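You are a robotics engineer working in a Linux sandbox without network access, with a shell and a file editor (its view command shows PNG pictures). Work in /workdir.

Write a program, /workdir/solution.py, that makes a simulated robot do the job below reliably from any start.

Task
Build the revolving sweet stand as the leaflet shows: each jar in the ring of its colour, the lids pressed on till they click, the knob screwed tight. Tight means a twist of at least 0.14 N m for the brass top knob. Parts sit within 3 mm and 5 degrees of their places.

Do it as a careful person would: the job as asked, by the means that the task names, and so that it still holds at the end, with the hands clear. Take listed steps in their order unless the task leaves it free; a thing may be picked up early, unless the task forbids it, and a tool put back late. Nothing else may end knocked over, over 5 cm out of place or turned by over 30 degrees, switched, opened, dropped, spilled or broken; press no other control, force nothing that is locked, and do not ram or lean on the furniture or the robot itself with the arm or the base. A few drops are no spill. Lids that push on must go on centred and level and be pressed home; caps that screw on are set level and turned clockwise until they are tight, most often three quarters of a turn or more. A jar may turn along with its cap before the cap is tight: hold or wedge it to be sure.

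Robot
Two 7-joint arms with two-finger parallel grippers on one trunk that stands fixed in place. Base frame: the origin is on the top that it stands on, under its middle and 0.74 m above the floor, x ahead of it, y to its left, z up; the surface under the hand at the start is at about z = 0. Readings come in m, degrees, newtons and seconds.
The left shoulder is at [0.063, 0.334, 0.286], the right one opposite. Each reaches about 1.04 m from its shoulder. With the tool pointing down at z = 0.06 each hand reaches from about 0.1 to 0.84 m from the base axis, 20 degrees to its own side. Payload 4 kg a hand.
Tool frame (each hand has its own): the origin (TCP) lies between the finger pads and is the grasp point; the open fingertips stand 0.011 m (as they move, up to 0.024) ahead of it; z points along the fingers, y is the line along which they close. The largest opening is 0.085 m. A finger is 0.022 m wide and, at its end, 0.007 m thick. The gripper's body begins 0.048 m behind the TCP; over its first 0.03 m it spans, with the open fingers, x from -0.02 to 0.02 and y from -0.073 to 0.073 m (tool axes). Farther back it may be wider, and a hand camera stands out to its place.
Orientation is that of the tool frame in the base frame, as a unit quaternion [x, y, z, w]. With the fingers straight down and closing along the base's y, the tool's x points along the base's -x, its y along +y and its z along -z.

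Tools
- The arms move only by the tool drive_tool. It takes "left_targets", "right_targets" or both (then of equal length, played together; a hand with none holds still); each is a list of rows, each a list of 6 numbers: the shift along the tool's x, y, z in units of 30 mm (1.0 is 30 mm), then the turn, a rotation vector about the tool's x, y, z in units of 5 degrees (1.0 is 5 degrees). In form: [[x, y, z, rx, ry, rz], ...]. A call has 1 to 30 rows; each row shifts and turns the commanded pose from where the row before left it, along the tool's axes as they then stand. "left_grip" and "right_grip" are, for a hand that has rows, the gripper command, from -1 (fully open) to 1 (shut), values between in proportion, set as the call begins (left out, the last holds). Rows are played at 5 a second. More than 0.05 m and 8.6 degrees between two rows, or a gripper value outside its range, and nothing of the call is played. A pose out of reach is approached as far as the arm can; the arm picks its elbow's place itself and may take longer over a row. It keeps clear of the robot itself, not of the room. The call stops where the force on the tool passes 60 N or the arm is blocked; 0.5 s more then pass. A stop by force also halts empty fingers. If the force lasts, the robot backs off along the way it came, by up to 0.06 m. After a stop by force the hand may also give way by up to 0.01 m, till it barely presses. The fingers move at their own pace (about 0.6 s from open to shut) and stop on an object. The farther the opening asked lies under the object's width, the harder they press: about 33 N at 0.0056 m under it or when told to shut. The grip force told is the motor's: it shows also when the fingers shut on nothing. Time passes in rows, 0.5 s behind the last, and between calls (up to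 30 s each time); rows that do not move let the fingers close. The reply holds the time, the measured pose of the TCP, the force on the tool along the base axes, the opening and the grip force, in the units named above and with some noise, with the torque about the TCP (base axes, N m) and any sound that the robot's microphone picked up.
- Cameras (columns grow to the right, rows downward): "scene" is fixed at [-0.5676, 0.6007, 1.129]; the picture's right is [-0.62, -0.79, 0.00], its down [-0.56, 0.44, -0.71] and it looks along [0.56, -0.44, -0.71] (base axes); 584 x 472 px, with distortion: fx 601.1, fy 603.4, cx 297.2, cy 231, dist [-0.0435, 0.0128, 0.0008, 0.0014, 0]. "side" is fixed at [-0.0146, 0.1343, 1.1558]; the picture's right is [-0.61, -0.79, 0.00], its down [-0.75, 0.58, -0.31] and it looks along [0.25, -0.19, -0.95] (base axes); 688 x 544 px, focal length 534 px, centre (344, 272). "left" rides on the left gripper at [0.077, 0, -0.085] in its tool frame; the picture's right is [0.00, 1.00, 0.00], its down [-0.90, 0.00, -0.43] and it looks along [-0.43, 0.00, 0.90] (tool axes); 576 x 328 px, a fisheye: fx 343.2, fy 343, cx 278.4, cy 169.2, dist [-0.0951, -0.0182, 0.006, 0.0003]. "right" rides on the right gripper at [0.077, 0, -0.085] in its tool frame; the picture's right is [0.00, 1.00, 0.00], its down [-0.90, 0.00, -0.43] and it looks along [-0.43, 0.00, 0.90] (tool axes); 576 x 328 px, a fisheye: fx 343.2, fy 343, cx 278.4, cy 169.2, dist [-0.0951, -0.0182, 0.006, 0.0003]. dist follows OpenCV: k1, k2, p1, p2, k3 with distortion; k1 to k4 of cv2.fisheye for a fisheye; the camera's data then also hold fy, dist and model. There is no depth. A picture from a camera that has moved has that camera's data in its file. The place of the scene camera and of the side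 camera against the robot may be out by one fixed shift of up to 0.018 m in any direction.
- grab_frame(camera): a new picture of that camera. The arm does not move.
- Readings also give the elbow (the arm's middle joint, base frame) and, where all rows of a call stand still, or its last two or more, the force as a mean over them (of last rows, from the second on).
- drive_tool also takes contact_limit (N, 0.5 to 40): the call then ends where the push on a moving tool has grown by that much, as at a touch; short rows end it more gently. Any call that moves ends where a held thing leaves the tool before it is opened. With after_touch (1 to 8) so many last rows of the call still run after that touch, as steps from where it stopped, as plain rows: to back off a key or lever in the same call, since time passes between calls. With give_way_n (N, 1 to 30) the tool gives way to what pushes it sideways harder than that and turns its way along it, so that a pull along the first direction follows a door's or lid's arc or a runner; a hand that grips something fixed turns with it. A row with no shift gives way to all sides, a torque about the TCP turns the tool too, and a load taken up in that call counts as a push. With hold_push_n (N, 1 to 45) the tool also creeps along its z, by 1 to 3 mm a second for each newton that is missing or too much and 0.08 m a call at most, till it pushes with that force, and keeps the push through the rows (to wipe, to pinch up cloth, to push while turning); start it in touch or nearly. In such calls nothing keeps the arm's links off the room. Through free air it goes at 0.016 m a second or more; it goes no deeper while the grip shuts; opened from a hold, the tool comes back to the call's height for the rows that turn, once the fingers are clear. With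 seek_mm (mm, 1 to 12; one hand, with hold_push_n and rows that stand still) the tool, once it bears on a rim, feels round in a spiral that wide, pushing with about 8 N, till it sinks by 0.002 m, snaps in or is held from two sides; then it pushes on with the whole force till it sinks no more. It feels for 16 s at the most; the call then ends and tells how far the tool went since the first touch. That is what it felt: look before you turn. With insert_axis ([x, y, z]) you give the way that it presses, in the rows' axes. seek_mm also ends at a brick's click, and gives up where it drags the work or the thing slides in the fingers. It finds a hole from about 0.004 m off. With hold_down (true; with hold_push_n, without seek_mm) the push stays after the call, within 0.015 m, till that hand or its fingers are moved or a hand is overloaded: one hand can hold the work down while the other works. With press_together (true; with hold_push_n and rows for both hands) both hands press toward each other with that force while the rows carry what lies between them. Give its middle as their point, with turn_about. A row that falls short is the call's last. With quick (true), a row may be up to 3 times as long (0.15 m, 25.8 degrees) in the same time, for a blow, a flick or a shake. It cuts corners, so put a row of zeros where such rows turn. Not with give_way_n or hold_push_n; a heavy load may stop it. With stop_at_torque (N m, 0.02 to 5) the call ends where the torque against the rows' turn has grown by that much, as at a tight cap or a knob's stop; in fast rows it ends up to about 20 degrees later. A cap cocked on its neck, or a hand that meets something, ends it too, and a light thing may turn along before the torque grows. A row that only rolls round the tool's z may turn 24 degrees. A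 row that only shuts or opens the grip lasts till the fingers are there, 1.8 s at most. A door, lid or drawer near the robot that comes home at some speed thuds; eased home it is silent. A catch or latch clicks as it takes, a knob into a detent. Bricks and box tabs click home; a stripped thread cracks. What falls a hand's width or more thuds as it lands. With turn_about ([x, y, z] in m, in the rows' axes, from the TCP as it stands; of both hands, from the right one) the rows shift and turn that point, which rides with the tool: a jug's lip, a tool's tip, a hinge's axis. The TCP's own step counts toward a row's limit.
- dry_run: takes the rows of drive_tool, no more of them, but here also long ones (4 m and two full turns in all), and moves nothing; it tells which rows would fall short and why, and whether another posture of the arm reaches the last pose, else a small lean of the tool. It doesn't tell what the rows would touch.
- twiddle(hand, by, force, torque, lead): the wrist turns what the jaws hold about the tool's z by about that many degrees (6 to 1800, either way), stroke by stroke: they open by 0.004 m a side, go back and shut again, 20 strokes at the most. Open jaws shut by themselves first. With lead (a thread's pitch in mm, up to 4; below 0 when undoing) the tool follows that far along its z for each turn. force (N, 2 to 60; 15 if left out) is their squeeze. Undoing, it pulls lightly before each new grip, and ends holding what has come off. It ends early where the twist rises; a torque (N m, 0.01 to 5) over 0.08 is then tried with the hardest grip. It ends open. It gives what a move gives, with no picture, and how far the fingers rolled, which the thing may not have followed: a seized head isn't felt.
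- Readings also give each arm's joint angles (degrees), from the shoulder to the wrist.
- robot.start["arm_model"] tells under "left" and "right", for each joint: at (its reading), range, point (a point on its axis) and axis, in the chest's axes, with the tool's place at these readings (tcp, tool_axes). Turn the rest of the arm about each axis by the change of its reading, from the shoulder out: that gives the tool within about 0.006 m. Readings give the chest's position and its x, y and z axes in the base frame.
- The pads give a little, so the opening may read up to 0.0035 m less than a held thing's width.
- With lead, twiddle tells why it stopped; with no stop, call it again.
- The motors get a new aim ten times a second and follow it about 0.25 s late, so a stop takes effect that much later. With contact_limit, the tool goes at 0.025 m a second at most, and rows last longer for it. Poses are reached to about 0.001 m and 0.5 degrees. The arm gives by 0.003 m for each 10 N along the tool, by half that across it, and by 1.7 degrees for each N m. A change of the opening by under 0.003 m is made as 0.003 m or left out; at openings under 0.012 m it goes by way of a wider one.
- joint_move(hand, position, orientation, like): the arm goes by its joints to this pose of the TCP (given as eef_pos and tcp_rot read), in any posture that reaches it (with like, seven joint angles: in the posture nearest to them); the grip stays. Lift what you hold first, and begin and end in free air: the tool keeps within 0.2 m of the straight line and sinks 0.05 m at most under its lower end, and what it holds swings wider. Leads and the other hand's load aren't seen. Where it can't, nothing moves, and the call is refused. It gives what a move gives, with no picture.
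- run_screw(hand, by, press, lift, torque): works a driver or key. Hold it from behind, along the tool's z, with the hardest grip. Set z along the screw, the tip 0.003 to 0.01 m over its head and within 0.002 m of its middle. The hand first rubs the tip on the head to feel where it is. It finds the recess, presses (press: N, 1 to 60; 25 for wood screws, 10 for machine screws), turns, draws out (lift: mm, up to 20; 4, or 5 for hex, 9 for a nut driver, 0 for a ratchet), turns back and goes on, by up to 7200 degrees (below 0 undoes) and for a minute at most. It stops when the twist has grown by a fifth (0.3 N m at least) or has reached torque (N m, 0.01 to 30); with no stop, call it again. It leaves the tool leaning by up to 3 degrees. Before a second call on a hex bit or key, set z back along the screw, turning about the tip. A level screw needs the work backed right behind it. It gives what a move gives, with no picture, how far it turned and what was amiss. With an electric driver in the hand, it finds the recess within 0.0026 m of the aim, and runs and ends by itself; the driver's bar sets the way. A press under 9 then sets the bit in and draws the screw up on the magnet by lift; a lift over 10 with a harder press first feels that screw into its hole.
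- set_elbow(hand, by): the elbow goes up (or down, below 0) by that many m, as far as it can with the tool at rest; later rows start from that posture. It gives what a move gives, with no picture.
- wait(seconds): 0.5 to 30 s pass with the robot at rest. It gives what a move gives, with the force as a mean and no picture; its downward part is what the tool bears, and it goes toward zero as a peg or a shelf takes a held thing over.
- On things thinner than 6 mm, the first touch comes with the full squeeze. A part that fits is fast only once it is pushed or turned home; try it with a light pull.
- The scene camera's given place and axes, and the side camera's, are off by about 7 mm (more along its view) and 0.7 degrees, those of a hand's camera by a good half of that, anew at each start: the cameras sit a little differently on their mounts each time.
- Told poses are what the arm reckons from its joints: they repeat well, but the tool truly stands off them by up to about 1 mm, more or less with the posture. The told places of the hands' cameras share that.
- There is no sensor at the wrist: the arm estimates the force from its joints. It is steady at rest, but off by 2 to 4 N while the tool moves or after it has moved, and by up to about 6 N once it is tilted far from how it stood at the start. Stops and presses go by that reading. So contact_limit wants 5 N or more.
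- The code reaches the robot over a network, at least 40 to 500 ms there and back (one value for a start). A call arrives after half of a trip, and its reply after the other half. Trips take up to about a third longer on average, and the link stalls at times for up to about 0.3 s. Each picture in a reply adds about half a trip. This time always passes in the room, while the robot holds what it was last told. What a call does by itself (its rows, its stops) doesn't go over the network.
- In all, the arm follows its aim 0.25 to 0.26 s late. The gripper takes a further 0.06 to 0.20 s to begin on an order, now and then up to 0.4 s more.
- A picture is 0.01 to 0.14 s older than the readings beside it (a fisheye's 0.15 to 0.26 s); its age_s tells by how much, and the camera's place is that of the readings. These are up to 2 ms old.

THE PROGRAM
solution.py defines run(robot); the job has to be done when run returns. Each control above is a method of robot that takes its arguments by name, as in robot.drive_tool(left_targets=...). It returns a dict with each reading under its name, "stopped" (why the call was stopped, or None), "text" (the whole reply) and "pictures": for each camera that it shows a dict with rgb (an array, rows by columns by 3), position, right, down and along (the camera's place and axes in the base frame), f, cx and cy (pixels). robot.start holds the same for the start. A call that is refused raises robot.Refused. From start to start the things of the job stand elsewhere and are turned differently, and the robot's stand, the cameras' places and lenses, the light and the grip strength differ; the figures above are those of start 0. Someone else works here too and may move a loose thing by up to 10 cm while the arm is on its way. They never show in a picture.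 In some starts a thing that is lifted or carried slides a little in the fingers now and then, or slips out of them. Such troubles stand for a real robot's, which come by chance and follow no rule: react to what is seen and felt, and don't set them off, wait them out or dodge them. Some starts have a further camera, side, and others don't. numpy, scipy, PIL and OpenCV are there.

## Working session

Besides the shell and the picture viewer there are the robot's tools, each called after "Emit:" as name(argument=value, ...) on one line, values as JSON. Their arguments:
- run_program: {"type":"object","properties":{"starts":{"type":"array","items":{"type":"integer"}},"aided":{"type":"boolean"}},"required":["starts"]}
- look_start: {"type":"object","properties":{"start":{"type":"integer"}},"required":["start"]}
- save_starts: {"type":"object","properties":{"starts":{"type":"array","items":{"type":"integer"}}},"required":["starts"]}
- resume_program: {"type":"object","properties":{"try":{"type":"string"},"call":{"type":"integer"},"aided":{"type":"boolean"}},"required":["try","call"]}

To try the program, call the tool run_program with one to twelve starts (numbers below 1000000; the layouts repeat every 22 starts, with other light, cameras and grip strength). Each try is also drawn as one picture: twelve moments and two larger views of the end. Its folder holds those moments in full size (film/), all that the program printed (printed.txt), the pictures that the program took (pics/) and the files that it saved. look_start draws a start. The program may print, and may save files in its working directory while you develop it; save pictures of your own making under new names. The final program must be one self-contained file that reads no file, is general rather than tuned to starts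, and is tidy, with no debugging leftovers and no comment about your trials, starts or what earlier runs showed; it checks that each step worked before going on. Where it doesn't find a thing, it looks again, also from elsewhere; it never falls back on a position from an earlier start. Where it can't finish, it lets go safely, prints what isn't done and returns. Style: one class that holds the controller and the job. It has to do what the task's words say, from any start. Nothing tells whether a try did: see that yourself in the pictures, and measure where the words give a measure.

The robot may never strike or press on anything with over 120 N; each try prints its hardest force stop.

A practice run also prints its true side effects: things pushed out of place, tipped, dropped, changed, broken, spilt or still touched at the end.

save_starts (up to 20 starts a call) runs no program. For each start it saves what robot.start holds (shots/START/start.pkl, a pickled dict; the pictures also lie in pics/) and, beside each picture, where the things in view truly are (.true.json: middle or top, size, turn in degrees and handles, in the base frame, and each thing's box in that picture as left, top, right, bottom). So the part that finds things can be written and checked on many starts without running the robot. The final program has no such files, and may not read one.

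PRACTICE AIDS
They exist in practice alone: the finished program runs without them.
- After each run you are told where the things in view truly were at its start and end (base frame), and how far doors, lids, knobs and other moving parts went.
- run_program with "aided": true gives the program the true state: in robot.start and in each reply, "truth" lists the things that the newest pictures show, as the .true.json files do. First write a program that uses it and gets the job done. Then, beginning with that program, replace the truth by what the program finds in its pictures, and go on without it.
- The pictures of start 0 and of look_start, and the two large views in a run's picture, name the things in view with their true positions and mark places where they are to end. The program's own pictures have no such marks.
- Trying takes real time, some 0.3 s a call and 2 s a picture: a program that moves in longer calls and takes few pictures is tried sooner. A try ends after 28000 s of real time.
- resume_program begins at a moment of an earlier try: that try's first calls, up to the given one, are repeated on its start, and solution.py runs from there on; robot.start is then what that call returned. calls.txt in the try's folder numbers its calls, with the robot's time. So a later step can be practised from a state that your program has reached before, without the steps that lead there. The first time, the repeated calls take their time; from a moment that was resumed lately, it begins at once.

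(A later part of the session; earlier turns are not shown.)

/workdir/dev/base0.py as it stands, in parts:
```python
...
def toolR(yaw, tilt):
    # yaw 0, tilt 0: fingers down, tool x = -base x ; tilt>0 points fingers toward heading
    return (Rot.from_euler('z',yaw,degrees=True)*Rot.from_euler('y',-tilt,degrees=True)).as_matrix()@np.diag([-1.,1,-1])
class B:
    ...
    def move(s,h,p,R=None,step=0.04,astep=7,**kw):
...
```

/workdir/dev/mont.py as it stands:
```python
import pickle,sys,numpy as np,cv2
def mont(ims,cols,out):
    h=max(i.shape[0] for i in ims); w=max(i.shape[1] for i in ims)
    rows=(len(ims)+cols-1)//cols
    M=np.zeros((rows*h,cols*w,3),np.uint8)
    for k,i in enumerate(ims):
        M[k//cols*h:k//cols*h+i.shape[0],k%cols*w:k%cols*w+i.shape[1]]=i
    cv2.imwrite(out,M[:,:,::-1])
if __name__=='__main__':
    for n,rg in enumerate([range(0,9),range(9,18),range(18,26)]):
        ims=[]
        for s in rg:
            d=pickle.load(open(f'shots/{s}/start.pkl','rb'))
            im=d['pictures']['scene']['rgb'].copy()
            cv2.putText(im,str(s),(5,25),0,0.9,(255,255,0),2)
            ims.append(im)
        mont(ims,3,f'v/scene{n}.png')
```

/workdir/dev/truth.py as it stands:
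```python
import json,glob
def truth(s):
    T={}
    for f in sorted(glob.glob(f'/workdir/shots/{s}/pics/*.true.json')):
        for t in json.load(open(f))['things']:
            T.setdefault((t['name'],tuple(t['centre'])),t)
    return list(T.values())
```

Emit:
run_program(starts=[0])

```text
start 0: the program ran to its end; ended at 19 s after 20 calls; force stops 0; side effects: none; picture: runs/003_start0/film.png
truly, at the start (base frame, m): sweet stand foot middle [0.326, -0.042, 0.091], turned -103.0 degrees; brass thrust washer middle [0.222, 0.337, 0.02], turned -91.0 degrees; sweet stand turntable middle [0.309, 0.164, 0.025], turned -90.0 degrees; red sweet jar middle [0.318, -0.527, 0.041], turned -75.0 degrees; green sweet jar middle [0.175, -0.12, 0.041], turned -162.0 degrees; yellow sweet jar middle [0.371, -0.211, 0.041], turned 153.0 degrees; brown sweet jar middle [0.245, -0.402, 0.041], turned -70.0 degrees; sweet stand sign middle [0.362, 0.467, 0.043], turned 138.0 degrees; sweet jar lid middle [0.242, -0.287, 0.014], turned -40.0 degrees; sweet jar lid middle [0.037, -0.23, 0.014], turned 34.0 degrees; sweet jar lid middle [0.09, -0.442, 0.014], turned 166.0 degrees; sweet jar lid middle [0.369, -0.32, 0.014], turned 76.0 degrees; brass top knob middle [0.172, 0.472, 0.011], turned -44.0 degrees; sweet stand leaflet middle [0.578, -0.096, 0.133], turned -88.0 degrees
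truly, at the end (base frame, m): sweet stand foot middle [0.326, -0.042, 0.091], turned -103.0 degrees; brass thrust washer middle [0.222, 0.337, 0.02], turned -91.0 degrees; sweet stand turntable middle [0.309, 0.164, 0.025], turned -90.0 degrees; red sweet jar middle [0.318, -0.527, 0.041], turned -75.0 degrees; green sweet jar middle [0.175, -0.12, 0.041], turned -162.0 degrees; yellow sweet jar middle [0.371, -0.211, 0.041], turned 153.0 degrees; brown sweet jar middle [0.245, -0.402, 0.041], turned -70.0 degrees; sweet stand sign middle [0.362, 0.467, 0.043], turned 138.0 degrees; sweet jar lid middle [0.242, -0.287, 0.014], turned -40.0 degrees; sweet jar lid middle [0.037, -0.23, 0.014], turned 34.0 degrees; sweet jar lid middle [0.09, -0.442, 0.014], turned 166.0 degrees; sweet jar lid middle [0.369, -0.32, 0.014], turned 76.0 degrees; brass top knob middle [0.172, 0.472, 0.011], turned -44.0 degrees; sweet stand leaflet middle [0.578, -0.096, 0.133], turned -88.0 degrees; peg board middle [0.297, 0.335, 0.023], turned -91.0 degrees
.01, 0.04, 0.01]
right_opening: 0.0851
right_finger_force: 0.1
right_joint angles: [-1.3, 18.6, 36.1, 92.5, -11.4, 72.7, -140.6]
right_elbow: [0.1982, -0.3401, 0.683]
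left joints allow a turn about the tool's z of: [60.0, -320.0]
chest position: [0.0, 0.0001, 0.2858]
chest axes: [[1.0, 0.0, 0.0], [0.0, 1.0, 0.0], [0.0, 0.0, 1.0]]
dict_keys(['stopped', 'text', 'clock', 'left_eef_pos', 'left_tcp_rot', 'left_force', 'left_wrist_torque', 'left_opening', 'left_finger_force', 'left_joint angles', 'left_elbow', 'right_eef_pos', 'right_tcp_rot', 'right_force', 'right_wrist_torque', 'right_opening', 'right_finger_force', 'right_joint angles', 'right_elbow', "left joints allow a turn about the tool's z of", 'chest position', 'chest axes', 'pictures'])
left move [ 0.3943 -0.096   0.3005] err mm [ 0.6 -0.9  1.3] deg 0.15 None [58.8, 23.9, -12.1, 85.4, 36.7, 64.5, 96.4] [-1.1, 0.0, -1.3] t 3.4 []
taken
dict_keys(['stopped', 'text', 'taken', 'pictures'])
left move [0.5492 0.044  0.2437] err mm [-0.3  1.  -1.8] deg 0.38 None [34.8, 24.1, -7.6, 96.7, 34.6, 41.3, 116.3] [-0.9, -1.0, -0.7] t 5.7 []
left move [ 0.5492 -0.051   0.2437] err mm [ 0.1 -0.1 -0.1] deg 0.57 None [43.9, 32.5, -8.0, 82.2, 35.9, 51.2, 110.2] [-0.4, -0.5, -0.2] t 7.4 []
left move [ 0.5492 -0.146   0.2437] err mm [-0.1 -0.2  0.9] deg 0.26 None [50.7, 42.3, -8.9, 64.0, 35.7, 61.2, 109.5] [-0.5, -0.1, -0.5] t 9.1 []
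left move [ 0.5492 -0.241   0.2437] err mm [-0.7  0.6  0.9] deg 0.62 None [56.7, 55.3, -9.3, 37.7, 34.8, 73.7, 113.3] [-2.1, 0.4, -0.8] t 11.2 []
left move [ 0.5042 -0.236   0.1547] err mm [-0.7  0.1 -0.9] deg 0.23 None [60.8, 54.4, -5.2, 56.3, 36.4, 60.2, 100.5] [-1.6, 0.3, -0.9] t 13.0 []
left move [ 0.5042 -0.141   0.1547] err mm [0.8 0.1 0.7] deg 0.12 None [55.8, 43.4, -4.3, 79.2, 39.6, 47.9, 96.9] [-0.5, -1.2, -1.0] t 14.7 []
left move [ 0.5042 -0.046   0.1547] err mm [-0.2  0.  -0.1] deg 0.23 None [50.4, 34.8, -2.7, 96.8, 43.5, 37.3, 94.9] [-0.7, 0.4, 0.4] t 16.5 []
left move [0.5042 0.049  0.1547] err mm [ 0.1 -0.6  0.1] deg 0.28 None [45.6, 27.6, 2.1, 111.0, 47.6, 26.6, 95.8] [-1.8, -0.5, -2.3] t 18.3 []
{'stopped': None, 'text': 'left hand would fall short: row 2 (row 2: joint 4 at its end (1 is at the shoulder); short by 0.237 m and 0.0 degrees; no clear posture reaches the last pose from here)', 'left hand would fall short': 'row 2 (row 2: joint 4 at its end (1 is at the shoulder); short by 0.237 m and 0.0 degrees; no clear posture reaches the last pose from here)', 'pictures': {}}
```

```bash
cd /workdir; ls -R runs/003_start0 | head -60; head -30 runs/003_start0/printed.txt; head -5 runs/003_start0/calls.txt
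```

```text
runs/003_start0:
calls.txt
film
film.png
pics
printed.txt
solution.py

runs/003_start0/film:
00_0s.png
01_0s.png
02_6s.png
03_6s.png
04_6s.png
05_11s.png
06_11s.png
07_17s.png
08_17s.png
09_17s.png
10_19s.png
11_19s.png

runs/003_start0/pics:
000_left.json
000_left.png
000_right.json
000_right.png
000_scene.json
000_scene.png
000_side.json
000_side.png
003_left.json
003_left.png
006_left.json
006_left.png
008_left.json
008_left.png
010_left.json
010_left.png
013_left.json
013_left.png
015_left.json
015_left.png
017_left.json
017_left.png
020_left.json
020_left.png
022_left.json
022_left.png
/workdir/runs/003_start0 ['.link', 'solution.py', 'printed.txt', 'pics'] ['Refused', '__class__', '__delattr__', '__dict__', '__dir__', '__doc__', '__eq__', '__firstlineno__', '__format__', '__ge__', '__getattr__', '__getattribute__', '__getstate__', '__gt__', '__hash__', '__init__', '__init_subclass__', '__le__', '__lt__', '__module__', '__ne__', '__new__', '__reduce__', '__reduce_ex__', '__repr__', '__setattr__', '__sizeof__', '__static_attributes__', '__str__', '__subclasshook__', '__weakref__', '_answer', '_n', 'start']
left move [ 0.36 -0.09  0.36] err mm [-0.7 -0.1 -0.5] deg 0.23 None [44.8, 29.9, -19.0, 58.4, 9.5, 92.9, 119.0] [0.0, 1.1, -1.3] t 1.7 []
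clock: 1.7
left_eef_pos: [0.3593, -0.0901, 0.3595]
left_tcp_rot: [0.0, 1.0, 0.0, 0.002]
left_force: [0.0, 1.1, -1.3]
left_wrist_torque: [0.13, 0.11, 0.12]
left_opening: 0.0851
left_finger_force: 0.0
left_joint angles: [44.8, 29.9, -19.0, 58.4, 9.5, 92.9, 119.0]
left_elbow: [0.211, 0.1869, 0.652]
right_eef_pos: [0.4332, -0.525, 0.2791]
right_tcp_rot: [0.0, 1.0, 0.0, 0.0]
right_force: [0.4, 0.0, -0.2]
right_wrist_torque: [-0.01, 0.04, 0.01]
right_opening: 0.0851
right_finger_force: 0.1
right_joint angles: [-1.3, 18.6, 36.1, 92.5, -11.4, 72.7, -140.6]
right_elbow: [0.1982, -0.3401, 0.683]
left joints allow a turn about the tool's z of: [60.0, -320.0]
chest position: [0.0, 0.0001, 0.2858]
chest axes: [[1.0, 0.0, 0.0], [0.0, 1.0, 0.0], [0.0, 0.0, 1.0]]
dict_keys(['stopped', 'text', 'clock', 'left_eef_pos', 'left_tcp_rot', 'left_force', 'left_wrist_torque', 'left_opening', 'left_finger_force', 'left_joint angles', 'left_elbow', 'right_eef_pos', 'right_tcp_rot', 'right_force', 'right_wrist_torque', 'right_opening', 'right_finger_force', 'right_joint angles', 'right_elbow', "left joints allow a turn about the tool's z of", 'chest position', 'chest axes', 'pictures'])
left move [ 0.3943 -0.096   0.3005] err mm [ 0.6 -0.9  1.3] deg 0.15 None [58.8, 23.9, -12.1, 85.4, 36.7, 64.5, 96.4] [-1.1, 0.0, -1.3] t 3.4 []
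taken
dict_keys(['stopped', 'text', 'taken', 'pictures'])
left move [0.5492 0.044  0.2437] err mm [-0.3  1.  -1.8] deg 0.38 None [34.8, 24.1, -7.6, 96.7, 34.6, 41.3, 116.3] [-0.9, -1.0, -0.7] t 5.7 []
left move [ 0.5492 -0.051   0.2437] err mm [ 0.1 -0.1 -0.1] deg 0.57 None [43.9, 32.5, -8.0, 82.2, 35.9, 51.2, 110.2] [-0.4, -0.5, -0.2] t 7.4 []
left move [ 0.5492 -0.146   0.2437] err mm [-0.1 -0.2  0.9] deg 0.26 None [50.7, 42.3, -8.9, 64.0, 35.7, 61.2, 109.5] [-0.5, -0.1, -0.5] t 9.1 []
left move [ 0.5492 -0.241   0.2437] err mm [-0.7  0.6  0.9] deg 0.62 None [56.7, 55.3, -9.3, 37.7, 34.8, 73.7, 113.3] [-2.1, 0.4, -0.8] t 11.2 []
1 1.7 s drive_tool
2 3.4 s drive_tool
3 3.6 s grab_frame
4 5.7 s drive_tool
5 5.9 s grab_frame
```

```bash
cd /workdir; cat > dev/m.py <<'E'
import sys,cv2,numpy as np,glob
sys.path.insert(0,'/workdir/dev')
from mont import mont
# usage: m.py out cols scale rot files...
out,cols,sc,rot=sys.argv[1],int(sys.argv[2]),float(sys.argv[3]),int(sys.argv[4])
ims=[]
for f in sys.argv[5:]:
    i=cv2.imread(f)[:,:,::-1]
    if rot: i=i[::-1,::-1]
    i=cv2.resize(i,None,fx=sc,fy=sc,interpolation=cv2.INTER_CUBIC if sc>1 else cv2.INTER_AREA).copy()
    cv2.putText(i,f.split('/')[-1][:-4],(3,14),0,0.45,(0,0,255),1)
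    ims.append(i)
mont(ims,cols,out)
E
P=runs/003_start0/pics; python3 dev/m.py v/a.png 2 1.6 1 $P/003_left.png $P/006_left.png $P/010_left.png $P/013_left.png $P/017_left.png $P/022_left.png
```

```text
(no output)
```

View /workdir/v/a.png

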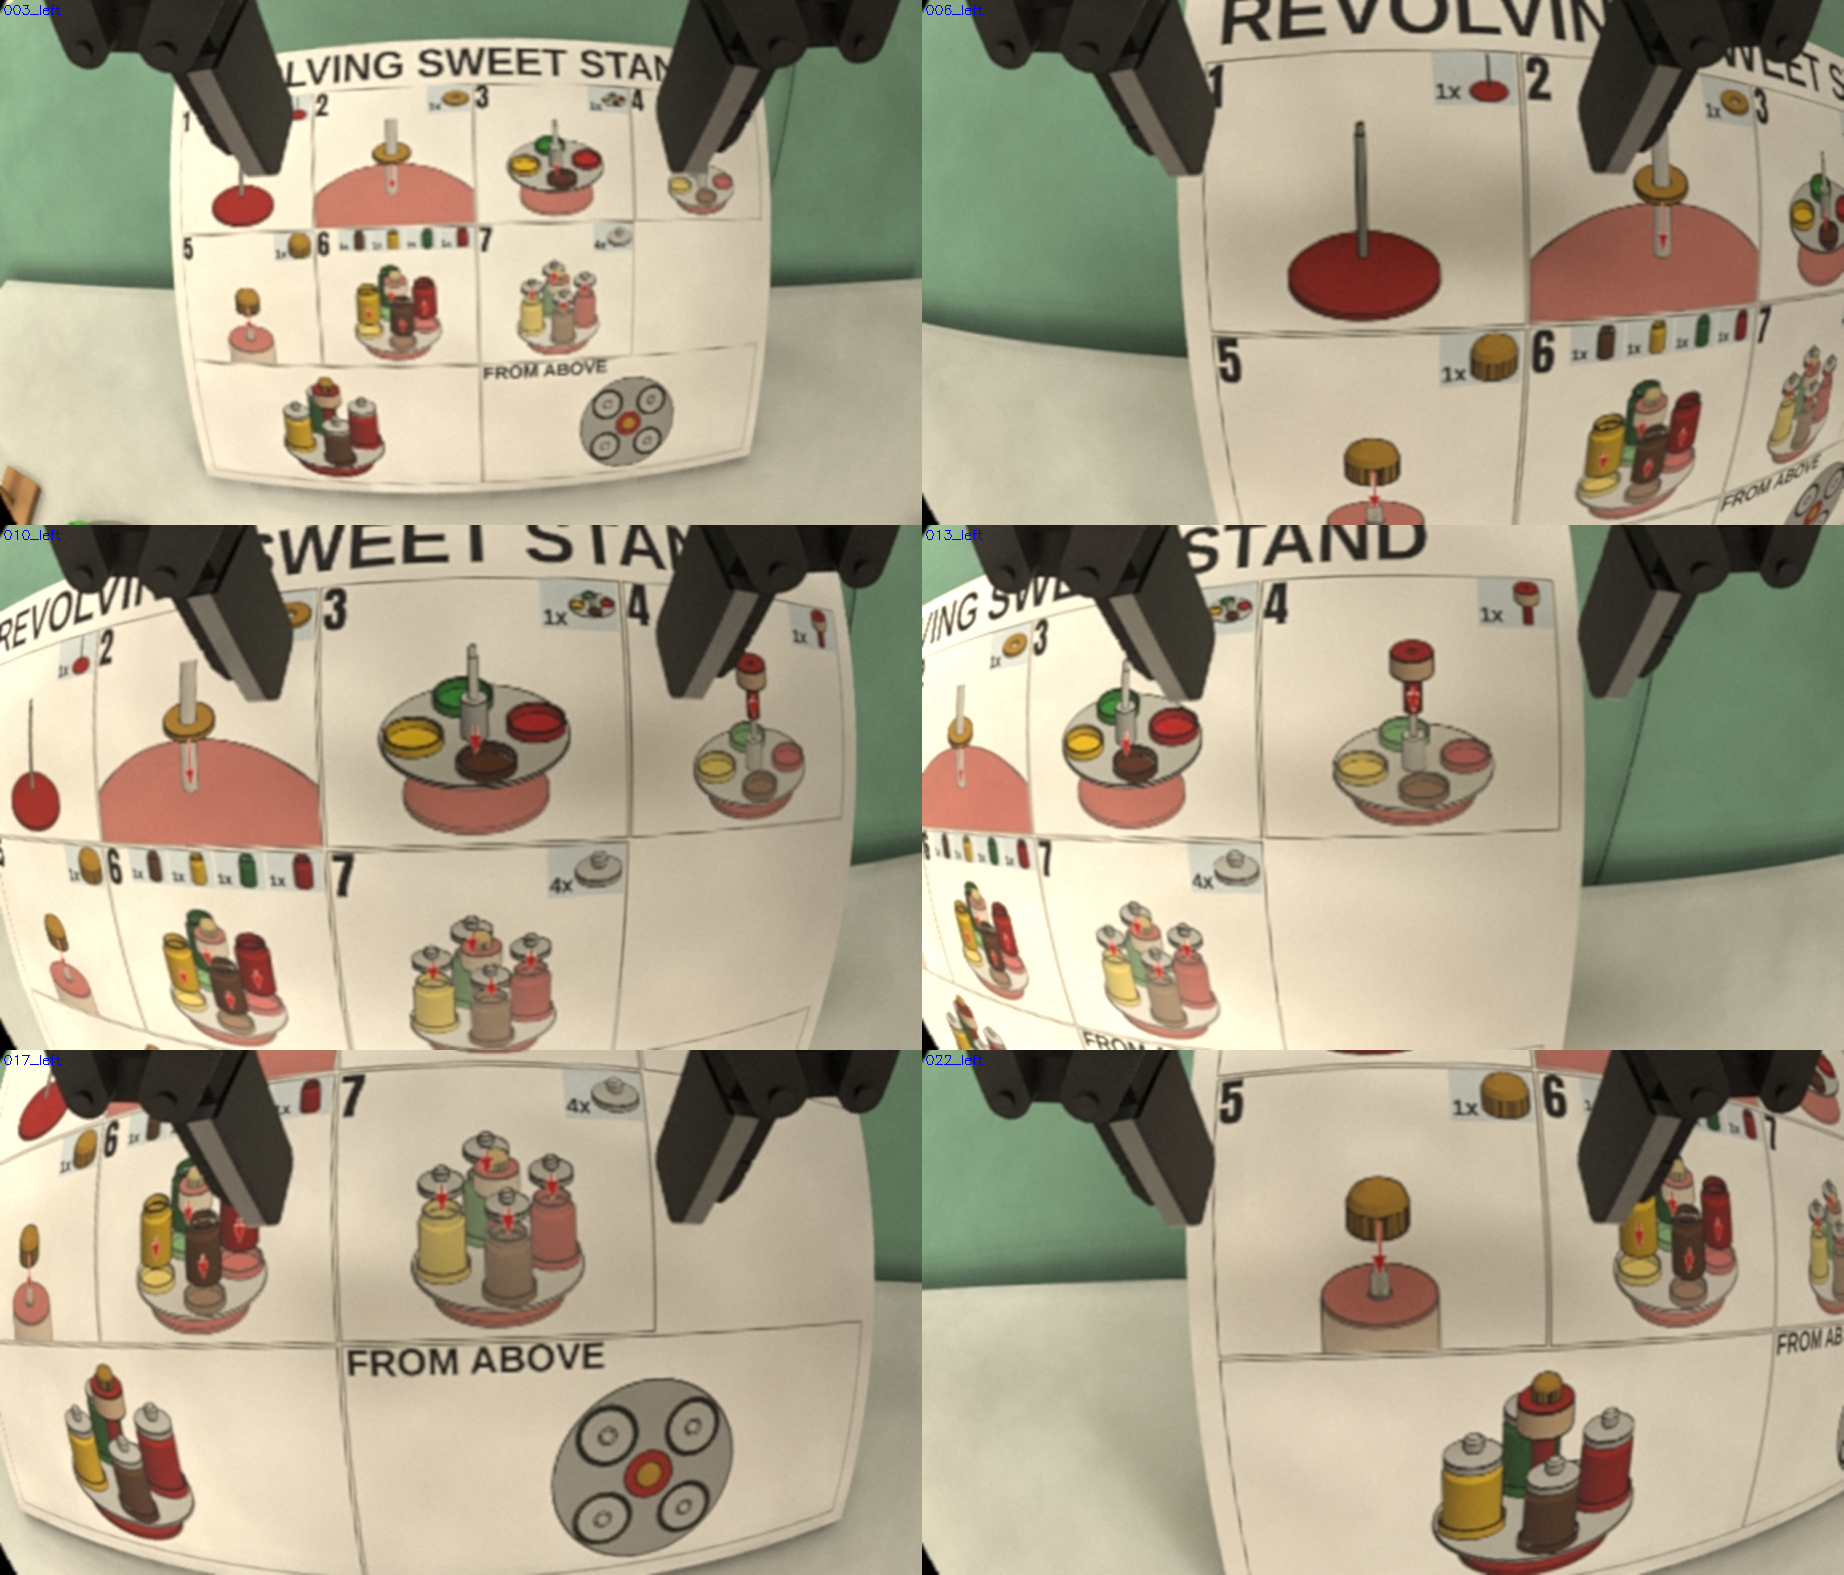

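```bash
cd /workdir
python3 - <<'E'
import sys; sys.path.insert(0,'/workdir/dev')
from mont import mont
import pickle,cv2
ims=[]
for s in range(20):
    d=pickle.load(open(f'shots/{s}/start.pkl','rb'))
    im=cv2.resize(d['pictures']['right']['rgb'],None,fx=.75,fy=.75,interpolation=cv2.INTER_AREA)
    cv2.putText(im,str(s),(5,25),0,0.8,(0,0,255),2); ims.append(im)
mont(ims,4,'v/a.png')
E
```

```text
(no output)
```

View /workdir/v/a.png

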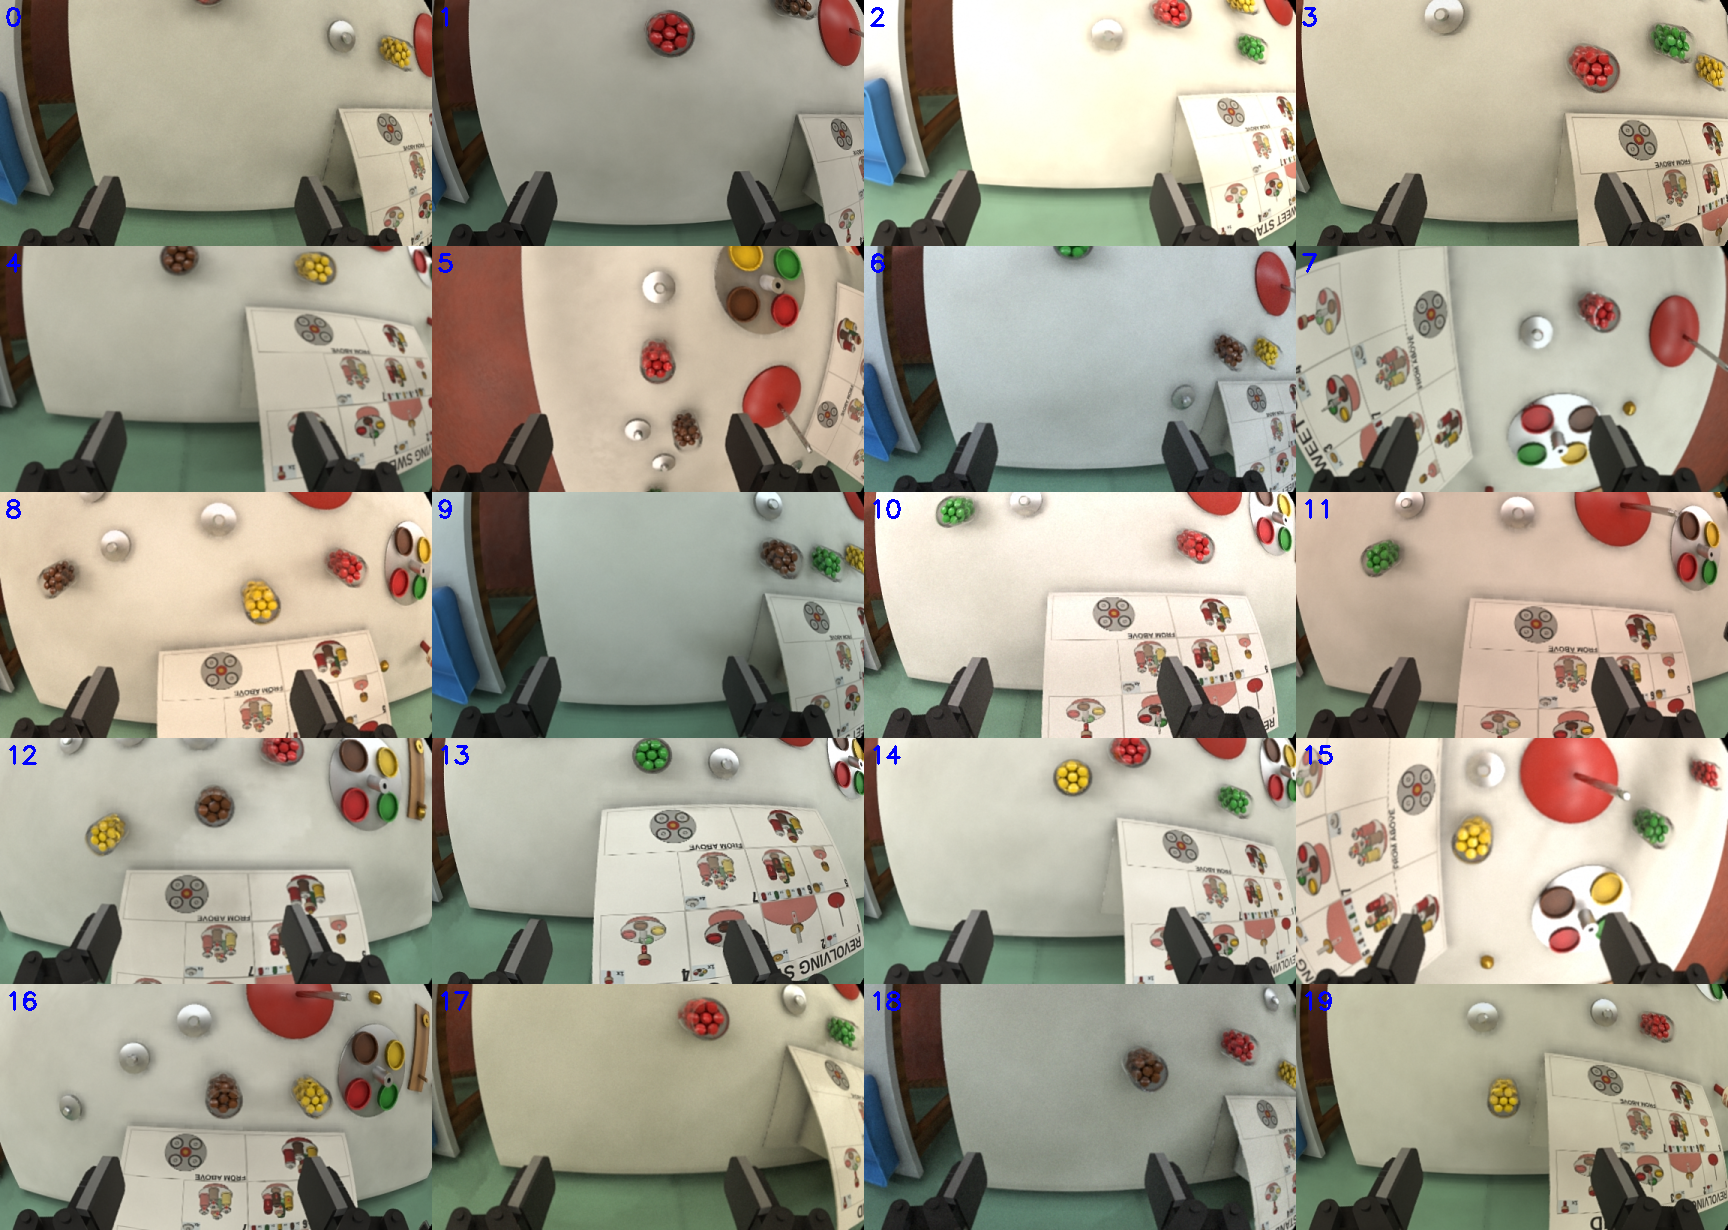

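```bash
cd /workdir; cat > dev/kin0.py <<'E'
import pickle,numpy as np
from scipy.spatial.transform import Rotation as Rot
np.set_printoptions(precision=4,suppress=True,linewidth=150)
for s in (0,7):
  d=pickle.load(open(f'shots/{s}/start.pkl','rb'))
  for h in('left','right'):
    m=d['arm_model'][h]; P=np.array(m['point']);A=np.array(m['axis']);q=-np.radians(m['at'])
    R=np.eye(3);t=np.zeros(3);PP=[];AA=[]
    for i in range(7):
        PP.append(R@P[i]+t);AA.append(R@A[i])
        r=Rot.from_rotvec(A[i]/np.linalg.norm(A[i])*q[i]).as_matrix()
        t=t+R@(P[i]-r@P[i]);R=R@r
    print(h);print(np.c_[np.array(PP)+d['chest position'],AA]);print(R@m['tcp']+t+d['chest position'],(R@np.array(m['tool_axes']).T).T.ravel())
E
python3 dev/kin0.py
```

```text
left
[[ 0.06    0.3301  0.1575  0.      0.     -1.    ]
 [ 0.0599  0.3355  0.2858  0.      1.      0.    ]
 [ 0.0599  0.3419  0.4962  0.      0.0001  1.    ]
 [ 0.06    0.3355  0.7067  0.0001  1.     -0.    ]
 [ 0.06    0.3291  0.9151  0.     -0.      1.    ]
 [ 0.06    0.3289  1.021   0.      1.     -0.    ]
 [ 0.06    0.3287  1.1885  0.0001  0.0001  1.    ]]
[0.06   0.3287 1.3305] [-1.     -0.      0.0001  0.     -1.      0.0001  0.0001  0.0001  1.    ]
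right
[[ 0.06   -0.3299  0.1575  0.      0.      1.    ]
 [ 0.06   -0.3353  0.2858 -0.0001  1.      0.    ]
 [ 0.0599 -0.3417  0.4962  0.      0.     -1.    ]
 [ 0.0599 -0.3352  0.7066 -0.0001  1.     -0.    ]
 [ 0.0599 -0.3289  0.9151  0.0001  0.     -1.    ]
 [ 0.0599 -0.3287  1.021  -0.      1.     -0.    ]
 [ 0.0599 -0.3286  1.1884  0.     -0.0001 -1.    ]]
[ 0.06   -0.3286  1.3305] [-1.     -0.     -0.      0.     -1.      0.0001 -0.      0.0001  1.    ]
left
[[ 0.0601  0.33    0.1576  0.      0.     -1.    ]
 [ 0.06    0.3354  0.2859  0.      1.      0.    ]
 [ 0.0601  0.3418  0.4963 -0.     -0.0001  1.    ]
 [ 0.06    0.3354  0.7067 -0.      1.0001  0.    ]
 [ 0.0601  0.329   0.9152  0.      0.0001  1.    ]
 [ 0.0601  0.3289  1.021  -0.0001  1.     -0.0001]
 [ 0.06    0.3287  1.1884 -0.0002  0.0001  1.    ]]
[0.06   0.3287 1.3305] [-1.     -0.0002 -0.0002  0.0002 -1.      0.0001 -0.0002  0.0001  1.    ]
right
[[ 0.0601 -0.33    0.1576  0.      0.      1.    ]
 [ 0.0601 -0.3354  0.2859 -0.      1.      0.    ]
 [ 0.0601 -0.3417  0.4964 -0.      0.     -1.    ]
 [ 0.0601 -0.3354  0.7067 -0.0001  1.      0.0001]
 [ 0.0601 -0.329   0.9152 -0.0001  0.0001 -1.    ]
 [ 0.0601 -0.3289  1.0212  0.      1.      0.0001]
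 [ 0.0602 -0.3287  1.1887 -0.      0.0001 -1.    ]]
[ 0.0602 -0.3287  1.3307] [-1.     -0.0001  0.      0.0001 -1.     -0.0001  0.     -0.0001  1.    ]
```

```bash
cd /workdir; cat >> dev/base0.py <<'E'
L1,L2,L3=0.4209,0.3143,0.3095
SG={'left':np.array([-1,1,1,1,1,1,1.]),'right':np.array([1,1,-1,1,-1,1,-1.])}
SH={'left':np.array([0.06,0.33,0.2858]),'right':np.array([0.06,-0.33,0.2858])}
LIM=np.array([175,126,175,145,175,117,175.])
def ik(h,p,R):
    out=[]
    w=np.array(p)-L3*R[:,2]-SH[h]; d=np.linalg.norm(w)
    c=(d*d-L1*L1-L2*L2)/(2*L1*L2)
    if abs(c)>1: return out
    a4=np.arccos(c); u=w/d; v=np.array([0,0,1.])-u[2]*u; v/=np.linalg.norm(v); k=np.cross(u,v)
    al=np.arccos((L1*L1+d*d-L2*L2)/(2*L1*d))
    for sw in np.radians([0,15,-15,30,-30,45,-45]):
        e=np.cos(al)*u+np.sin(al)*(np.cos(sw)*v+np.sin(sw)*k)
        f=(w-L1*e)/L2; y=np.cross(e,f); y/=np.linalg.norm(y)
        R3=np.c_[np.cross(y,e),y,e]; a=Rot.from_matrix(R3).as_euler('ZYZ')
        R4=np.c_[np.cross(y,f),y,f]; b=Rot.from_matrix(R4.T@R@np.diag([-1.,-1,1])).as_euler('ZYZ')
        for bb in (b,np.array([b[0]+np.pi,-b[1],b[2]+np.pi])):
            q=(np.degrees(np.r_[a,a4,bb])*SG[h]+180)%360-180
            out.append(((LIM-abs(q)).min()-abs(np.degrees(sw))*0.2,q))
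    out.sort(key=lambda t:-t[0])
    return out
def jm(s,h,p,R):
    q=ik(h,p,R)[0][1]
    s.o=s.r.joint_move(hand=h,position=[float(v) for v in p],orientation=[float(v) for v in Rot.from_matrix(R).as_quat()],like=[float(v) for v in q])
    print('jm',h,np.round(p,3),np.round(q),s.o[h+'_joint angles'],s.o[h+'_eef_pos'],s.o['clock'],s.o['stopped'])
B.jm=jm
def grip(s,h,g):
    s.o=s.r.drive_tool(**{h+'_targets':[[0]*6],h+'_grip':g}); print('grip',g,s.o[h+'_opening'],s.o[h+'_finger_force'])
B.grip=grip
CAM=np.array([0.077,0,-0.085])
E
cat dev/base0.py - > solution.py <<'E'
import pickle
def run(robot):
    b=B(robot); log=[]
    def snap(h):
        o=robot.wait(seconds=0.5); b.o=o
        p=robot.grab_frame(camera=h)['pictures'][h]; log.append((h,p,{k:v for k,v in o.items() if k!='text'}))
    b.move('left',[0.40,0.12,0.33],toolR(0,0))
    R=toolR(90,64.6)
    b.move('right',[0.40,-0.33,0.42])
    b.jm('right',np.array([0.40,-0.30,0.47])-R@CAM,R)
    snap('right')
    b.move('left',[0.40,0.12,0.33],toolR(90,0)); snap('right')
    b.move('left',[0.40,0.12,0.33],toolR(-90,0)); snap('right')
    b.move('right',np.array([0.40,-0.12,0.39])-R@CAM,R)
    b.move('left',[0.40,0.12,0.33],toolR(-90,0)); snap('right')
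    for g in (-0.5,0,0.5,1):
        b.grip('left',g); snap('right'); snap('left')
    b.move('left',[0.40,0.12,0.33],toolR(0,0)); snap('right')
    b.grip('left',-1); snap('right'); snap('left')
    b.move('right',np.array([0.40,-0.30,0.47])-R@CAM,R)
    R=toolR(140,35)
    b.jm('right',np.array([0.30,-0.25,0.35])-R@CAM,R); snap('right')
    R=toolR(140,80)
    b.move('right',np.array([0.30,-0.25,0.40])-R@CAM,R); snap('right')
    pickle.dump(log,open('log.pkl','wb'))
E
```

```text
(no output)
```

Emit:
run_program(starts=[13])

```text
start 13: the program ran to its end; ended at 65 s after 50 calls; force stops 0; side effects: none; picture: runs/004_start13/film.png
truly, at the start (base frame, m): sweet stand foot middle [0.27, 0.015, 0.091], turned -95.0 degrees; brass thrust washer middle [0.203, 0.381, 0.02], turned -80.0 degrees; sweet stand turntable middle [0.32, 0.224, 0.025], turned -89.0 degrees; red sweet jar middle [0.29, -0.125, 0.041], turned 127.0 degrees; green sweet jar middle [0.399, -0.249, 0.041], turned -27.0 degrees; yellow sweet jar middle [0.288, -0.271, 0.041], turned 131.0 degrees; brown sweet jar middle [0.318, -0.421, 0.041], turned 90.0 degrees; sweet stand sign middle [0.085, 0.153, 0.043], turned 54.0 degrees; sweet jar lid middle [0.405, -0.13, 0.014], turned -151.0 degrees; sweet jar lid middle [0.116, -0.01, 0.014], turned -171.0 degrees; sweet jar lid middle [-0.021, -0.241, 0.014], turned -40.0 degrees; sweet jar lid middle [0.175, -0.159, 0.014], turned -96.0 degrees; brass top knob middle [0.165, 0.229, 0.011], turned -5.0 degrees; sweet stand leaflet middle [0.572, -0.111, 0.133], turned -86.0 degrees; peg board middle [0.277, 0.395, 0.023], turned -80.0 degrees
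truly, at the end (base frame, m): sweet stand foot middle [0.27, 0.015, 0.091], turned -95.0 degrees; brass thrust washer middle [0.203, 0.381, 0.02], turned -80.0 degrees; sweet stand turntable middle [0.32, 0.224, 0.025], turned -89.0 degrees; red sweet jar middle [0.29, -0.125, 0.041], turned 127.0 degrees; green sweet jar middle [0.399, -0.249, 0.041], turned -27.0 degrees; yellow sweet jar middle [0.288, -0.271, 0.041], turned 131.0 degrees; brown sweet jar middle [0.318, -0.421, 0.041], turned 90.0 degrees; sweet stand sign middle [0.085, 0.153, 0.043], turned 54.0 degrees; sweet jar lid middle [0.405, -0.13, 0.014], turned -151.0 degrees; sweet jar lid middle [0.116, -0.01, 0.014], turned -171.0 degrees; sweet jar lid middle [-0.021, -0.241, 0.014], turned -40.0 degrees; sweet jar lid middle [0.175, -0.159, 0.014], turned -96.0 degrees; brass top knob middle [0.165, 0.229, 0.011], turned -5.0 degrees; sweet stand leaflet middle [0.572, -0.111, 0.133], turned -86.0 degrees; peg board middle [0.277, 0.395, 0.023], turned -80.0 degrees
left move [0.4  0.12 0.33] err mm [-0.3  0.   0.4] deg 0.16 None [8.7, 14.6, -29.8, 87.4, 7.3, 79.9, 140.9] [-0.3, -1.1, -3.2] t 1.2 []
right move [ 0.4  -0.33  0.42] err mm [-0.8  0.4  0.3] deg 0.36 None [-62.1, 22.1, -91.4, 80.8, 22.5, 98.7, 154.3] [-0.1, 0.6, -1.5] t 2.6 []
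jm right [ 0.4   -0.19   0.503] [-81.  31. -93.  94. -34.  77. -94.] [-77.8, 30.7, -87.5, 92.5, -34.1, 78.4, -91.4] [0.3995, -0.19, 0.5028] 15.8 None
left move [0.4  0.12 0.33] err mm [ 0.  -0.2  0. ] deg 0.48 None [18.8, 13.3, -16.1, 87.6, 3.5, 79.6, 55.2] [-0.8, 0.8, -1.5] t 20.4 []
left move [0.4  0.12 0.33] err mm [-0.5 -0.1 -0.7] deg 0.74 None [-8.0, 61.9, -119.8, 87.2, 59.9, 117.4, 175.1] [-0.5, -1.7, -1.5] t 27.8 []
right move [ 0.4    -0.0102  0.4231] err mm [ 0.6 -0.1 -0.2] deg 0.12 None [-49.8, 28.7, -80.6, 107.3, -43.0, 45.9, -86.8] [2.2, -2.0, -0.9] t 30.7 []
left move [0.4  0.12 0.33] err mm [-0.9 -0.2 -0.6] deg 0.72 None [-7.9, 61.8, -119.7, 87.1, 59.8, 117.4, 175.1] [-0.6, -1.7, -1.4] t 31.5 []
grip -0.5 0.0644 0.2
grip 0 0.0424 0.1
grip 0.5 0.0212 0.0
grip 1 0.0 32.0
left move [0.4  0.12 0.33] err mm [-0.2 -0.2 -0.6] deg 0.49 None [-17.0, 41.3, -93.8, 86.4, 41.1, 95.3, 106.2] [-1.4, -2.8, 0.5] t 50.9 []
grip -1 0.0848 0.1
right move [ 0.4    -0.1902  0.5031] err mm [0.4 0.8 0.4] deg 0.3 None [-78.0, 30.2, -87.2, 92.5, -34.5, 78.3, -91.5] [2.3, 0.5, -0.6] t 57.7 []
jm right [ 0.214 -0.178  0.325] [-73.  11. -91. 113. -19.  86. -55.] [-65.1, 10.2, -80.7, 112.0, -18.7, 86.4, -52.7] [0.2142, -0.1783, 0.3239] 60.5 None
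right move [ 0.2256 -0.1876  0.4611] err mm [ 0.6 -0.5  0.6] deg 0.27 None [-52.3, 37.0, -70.5, 101.7, -35.0, 105.2, -64.9] [3.7, 0.2, 0.3] t 63.8 []
```

```bash
cd /workdir; P=runs/004_start13/pics; ls $P | grep png | tr '\n' ' '; python3 dev/m.py v/a.png 3 1 1 $(ls $P/*right.png | tail -n +2)
```

```text
000_left.png 000_right.png 000_scene.png 000_side.png 006_right.png 010_right.png 014_right.png 018_right.png 022_right.png 024_left.png 027_right.png 030_left.png 033_right.png 035_left.png 039_right.png 041_left.png 045_right.png 048_right.png 051_left.png 056_right.png 059_right.png 
```

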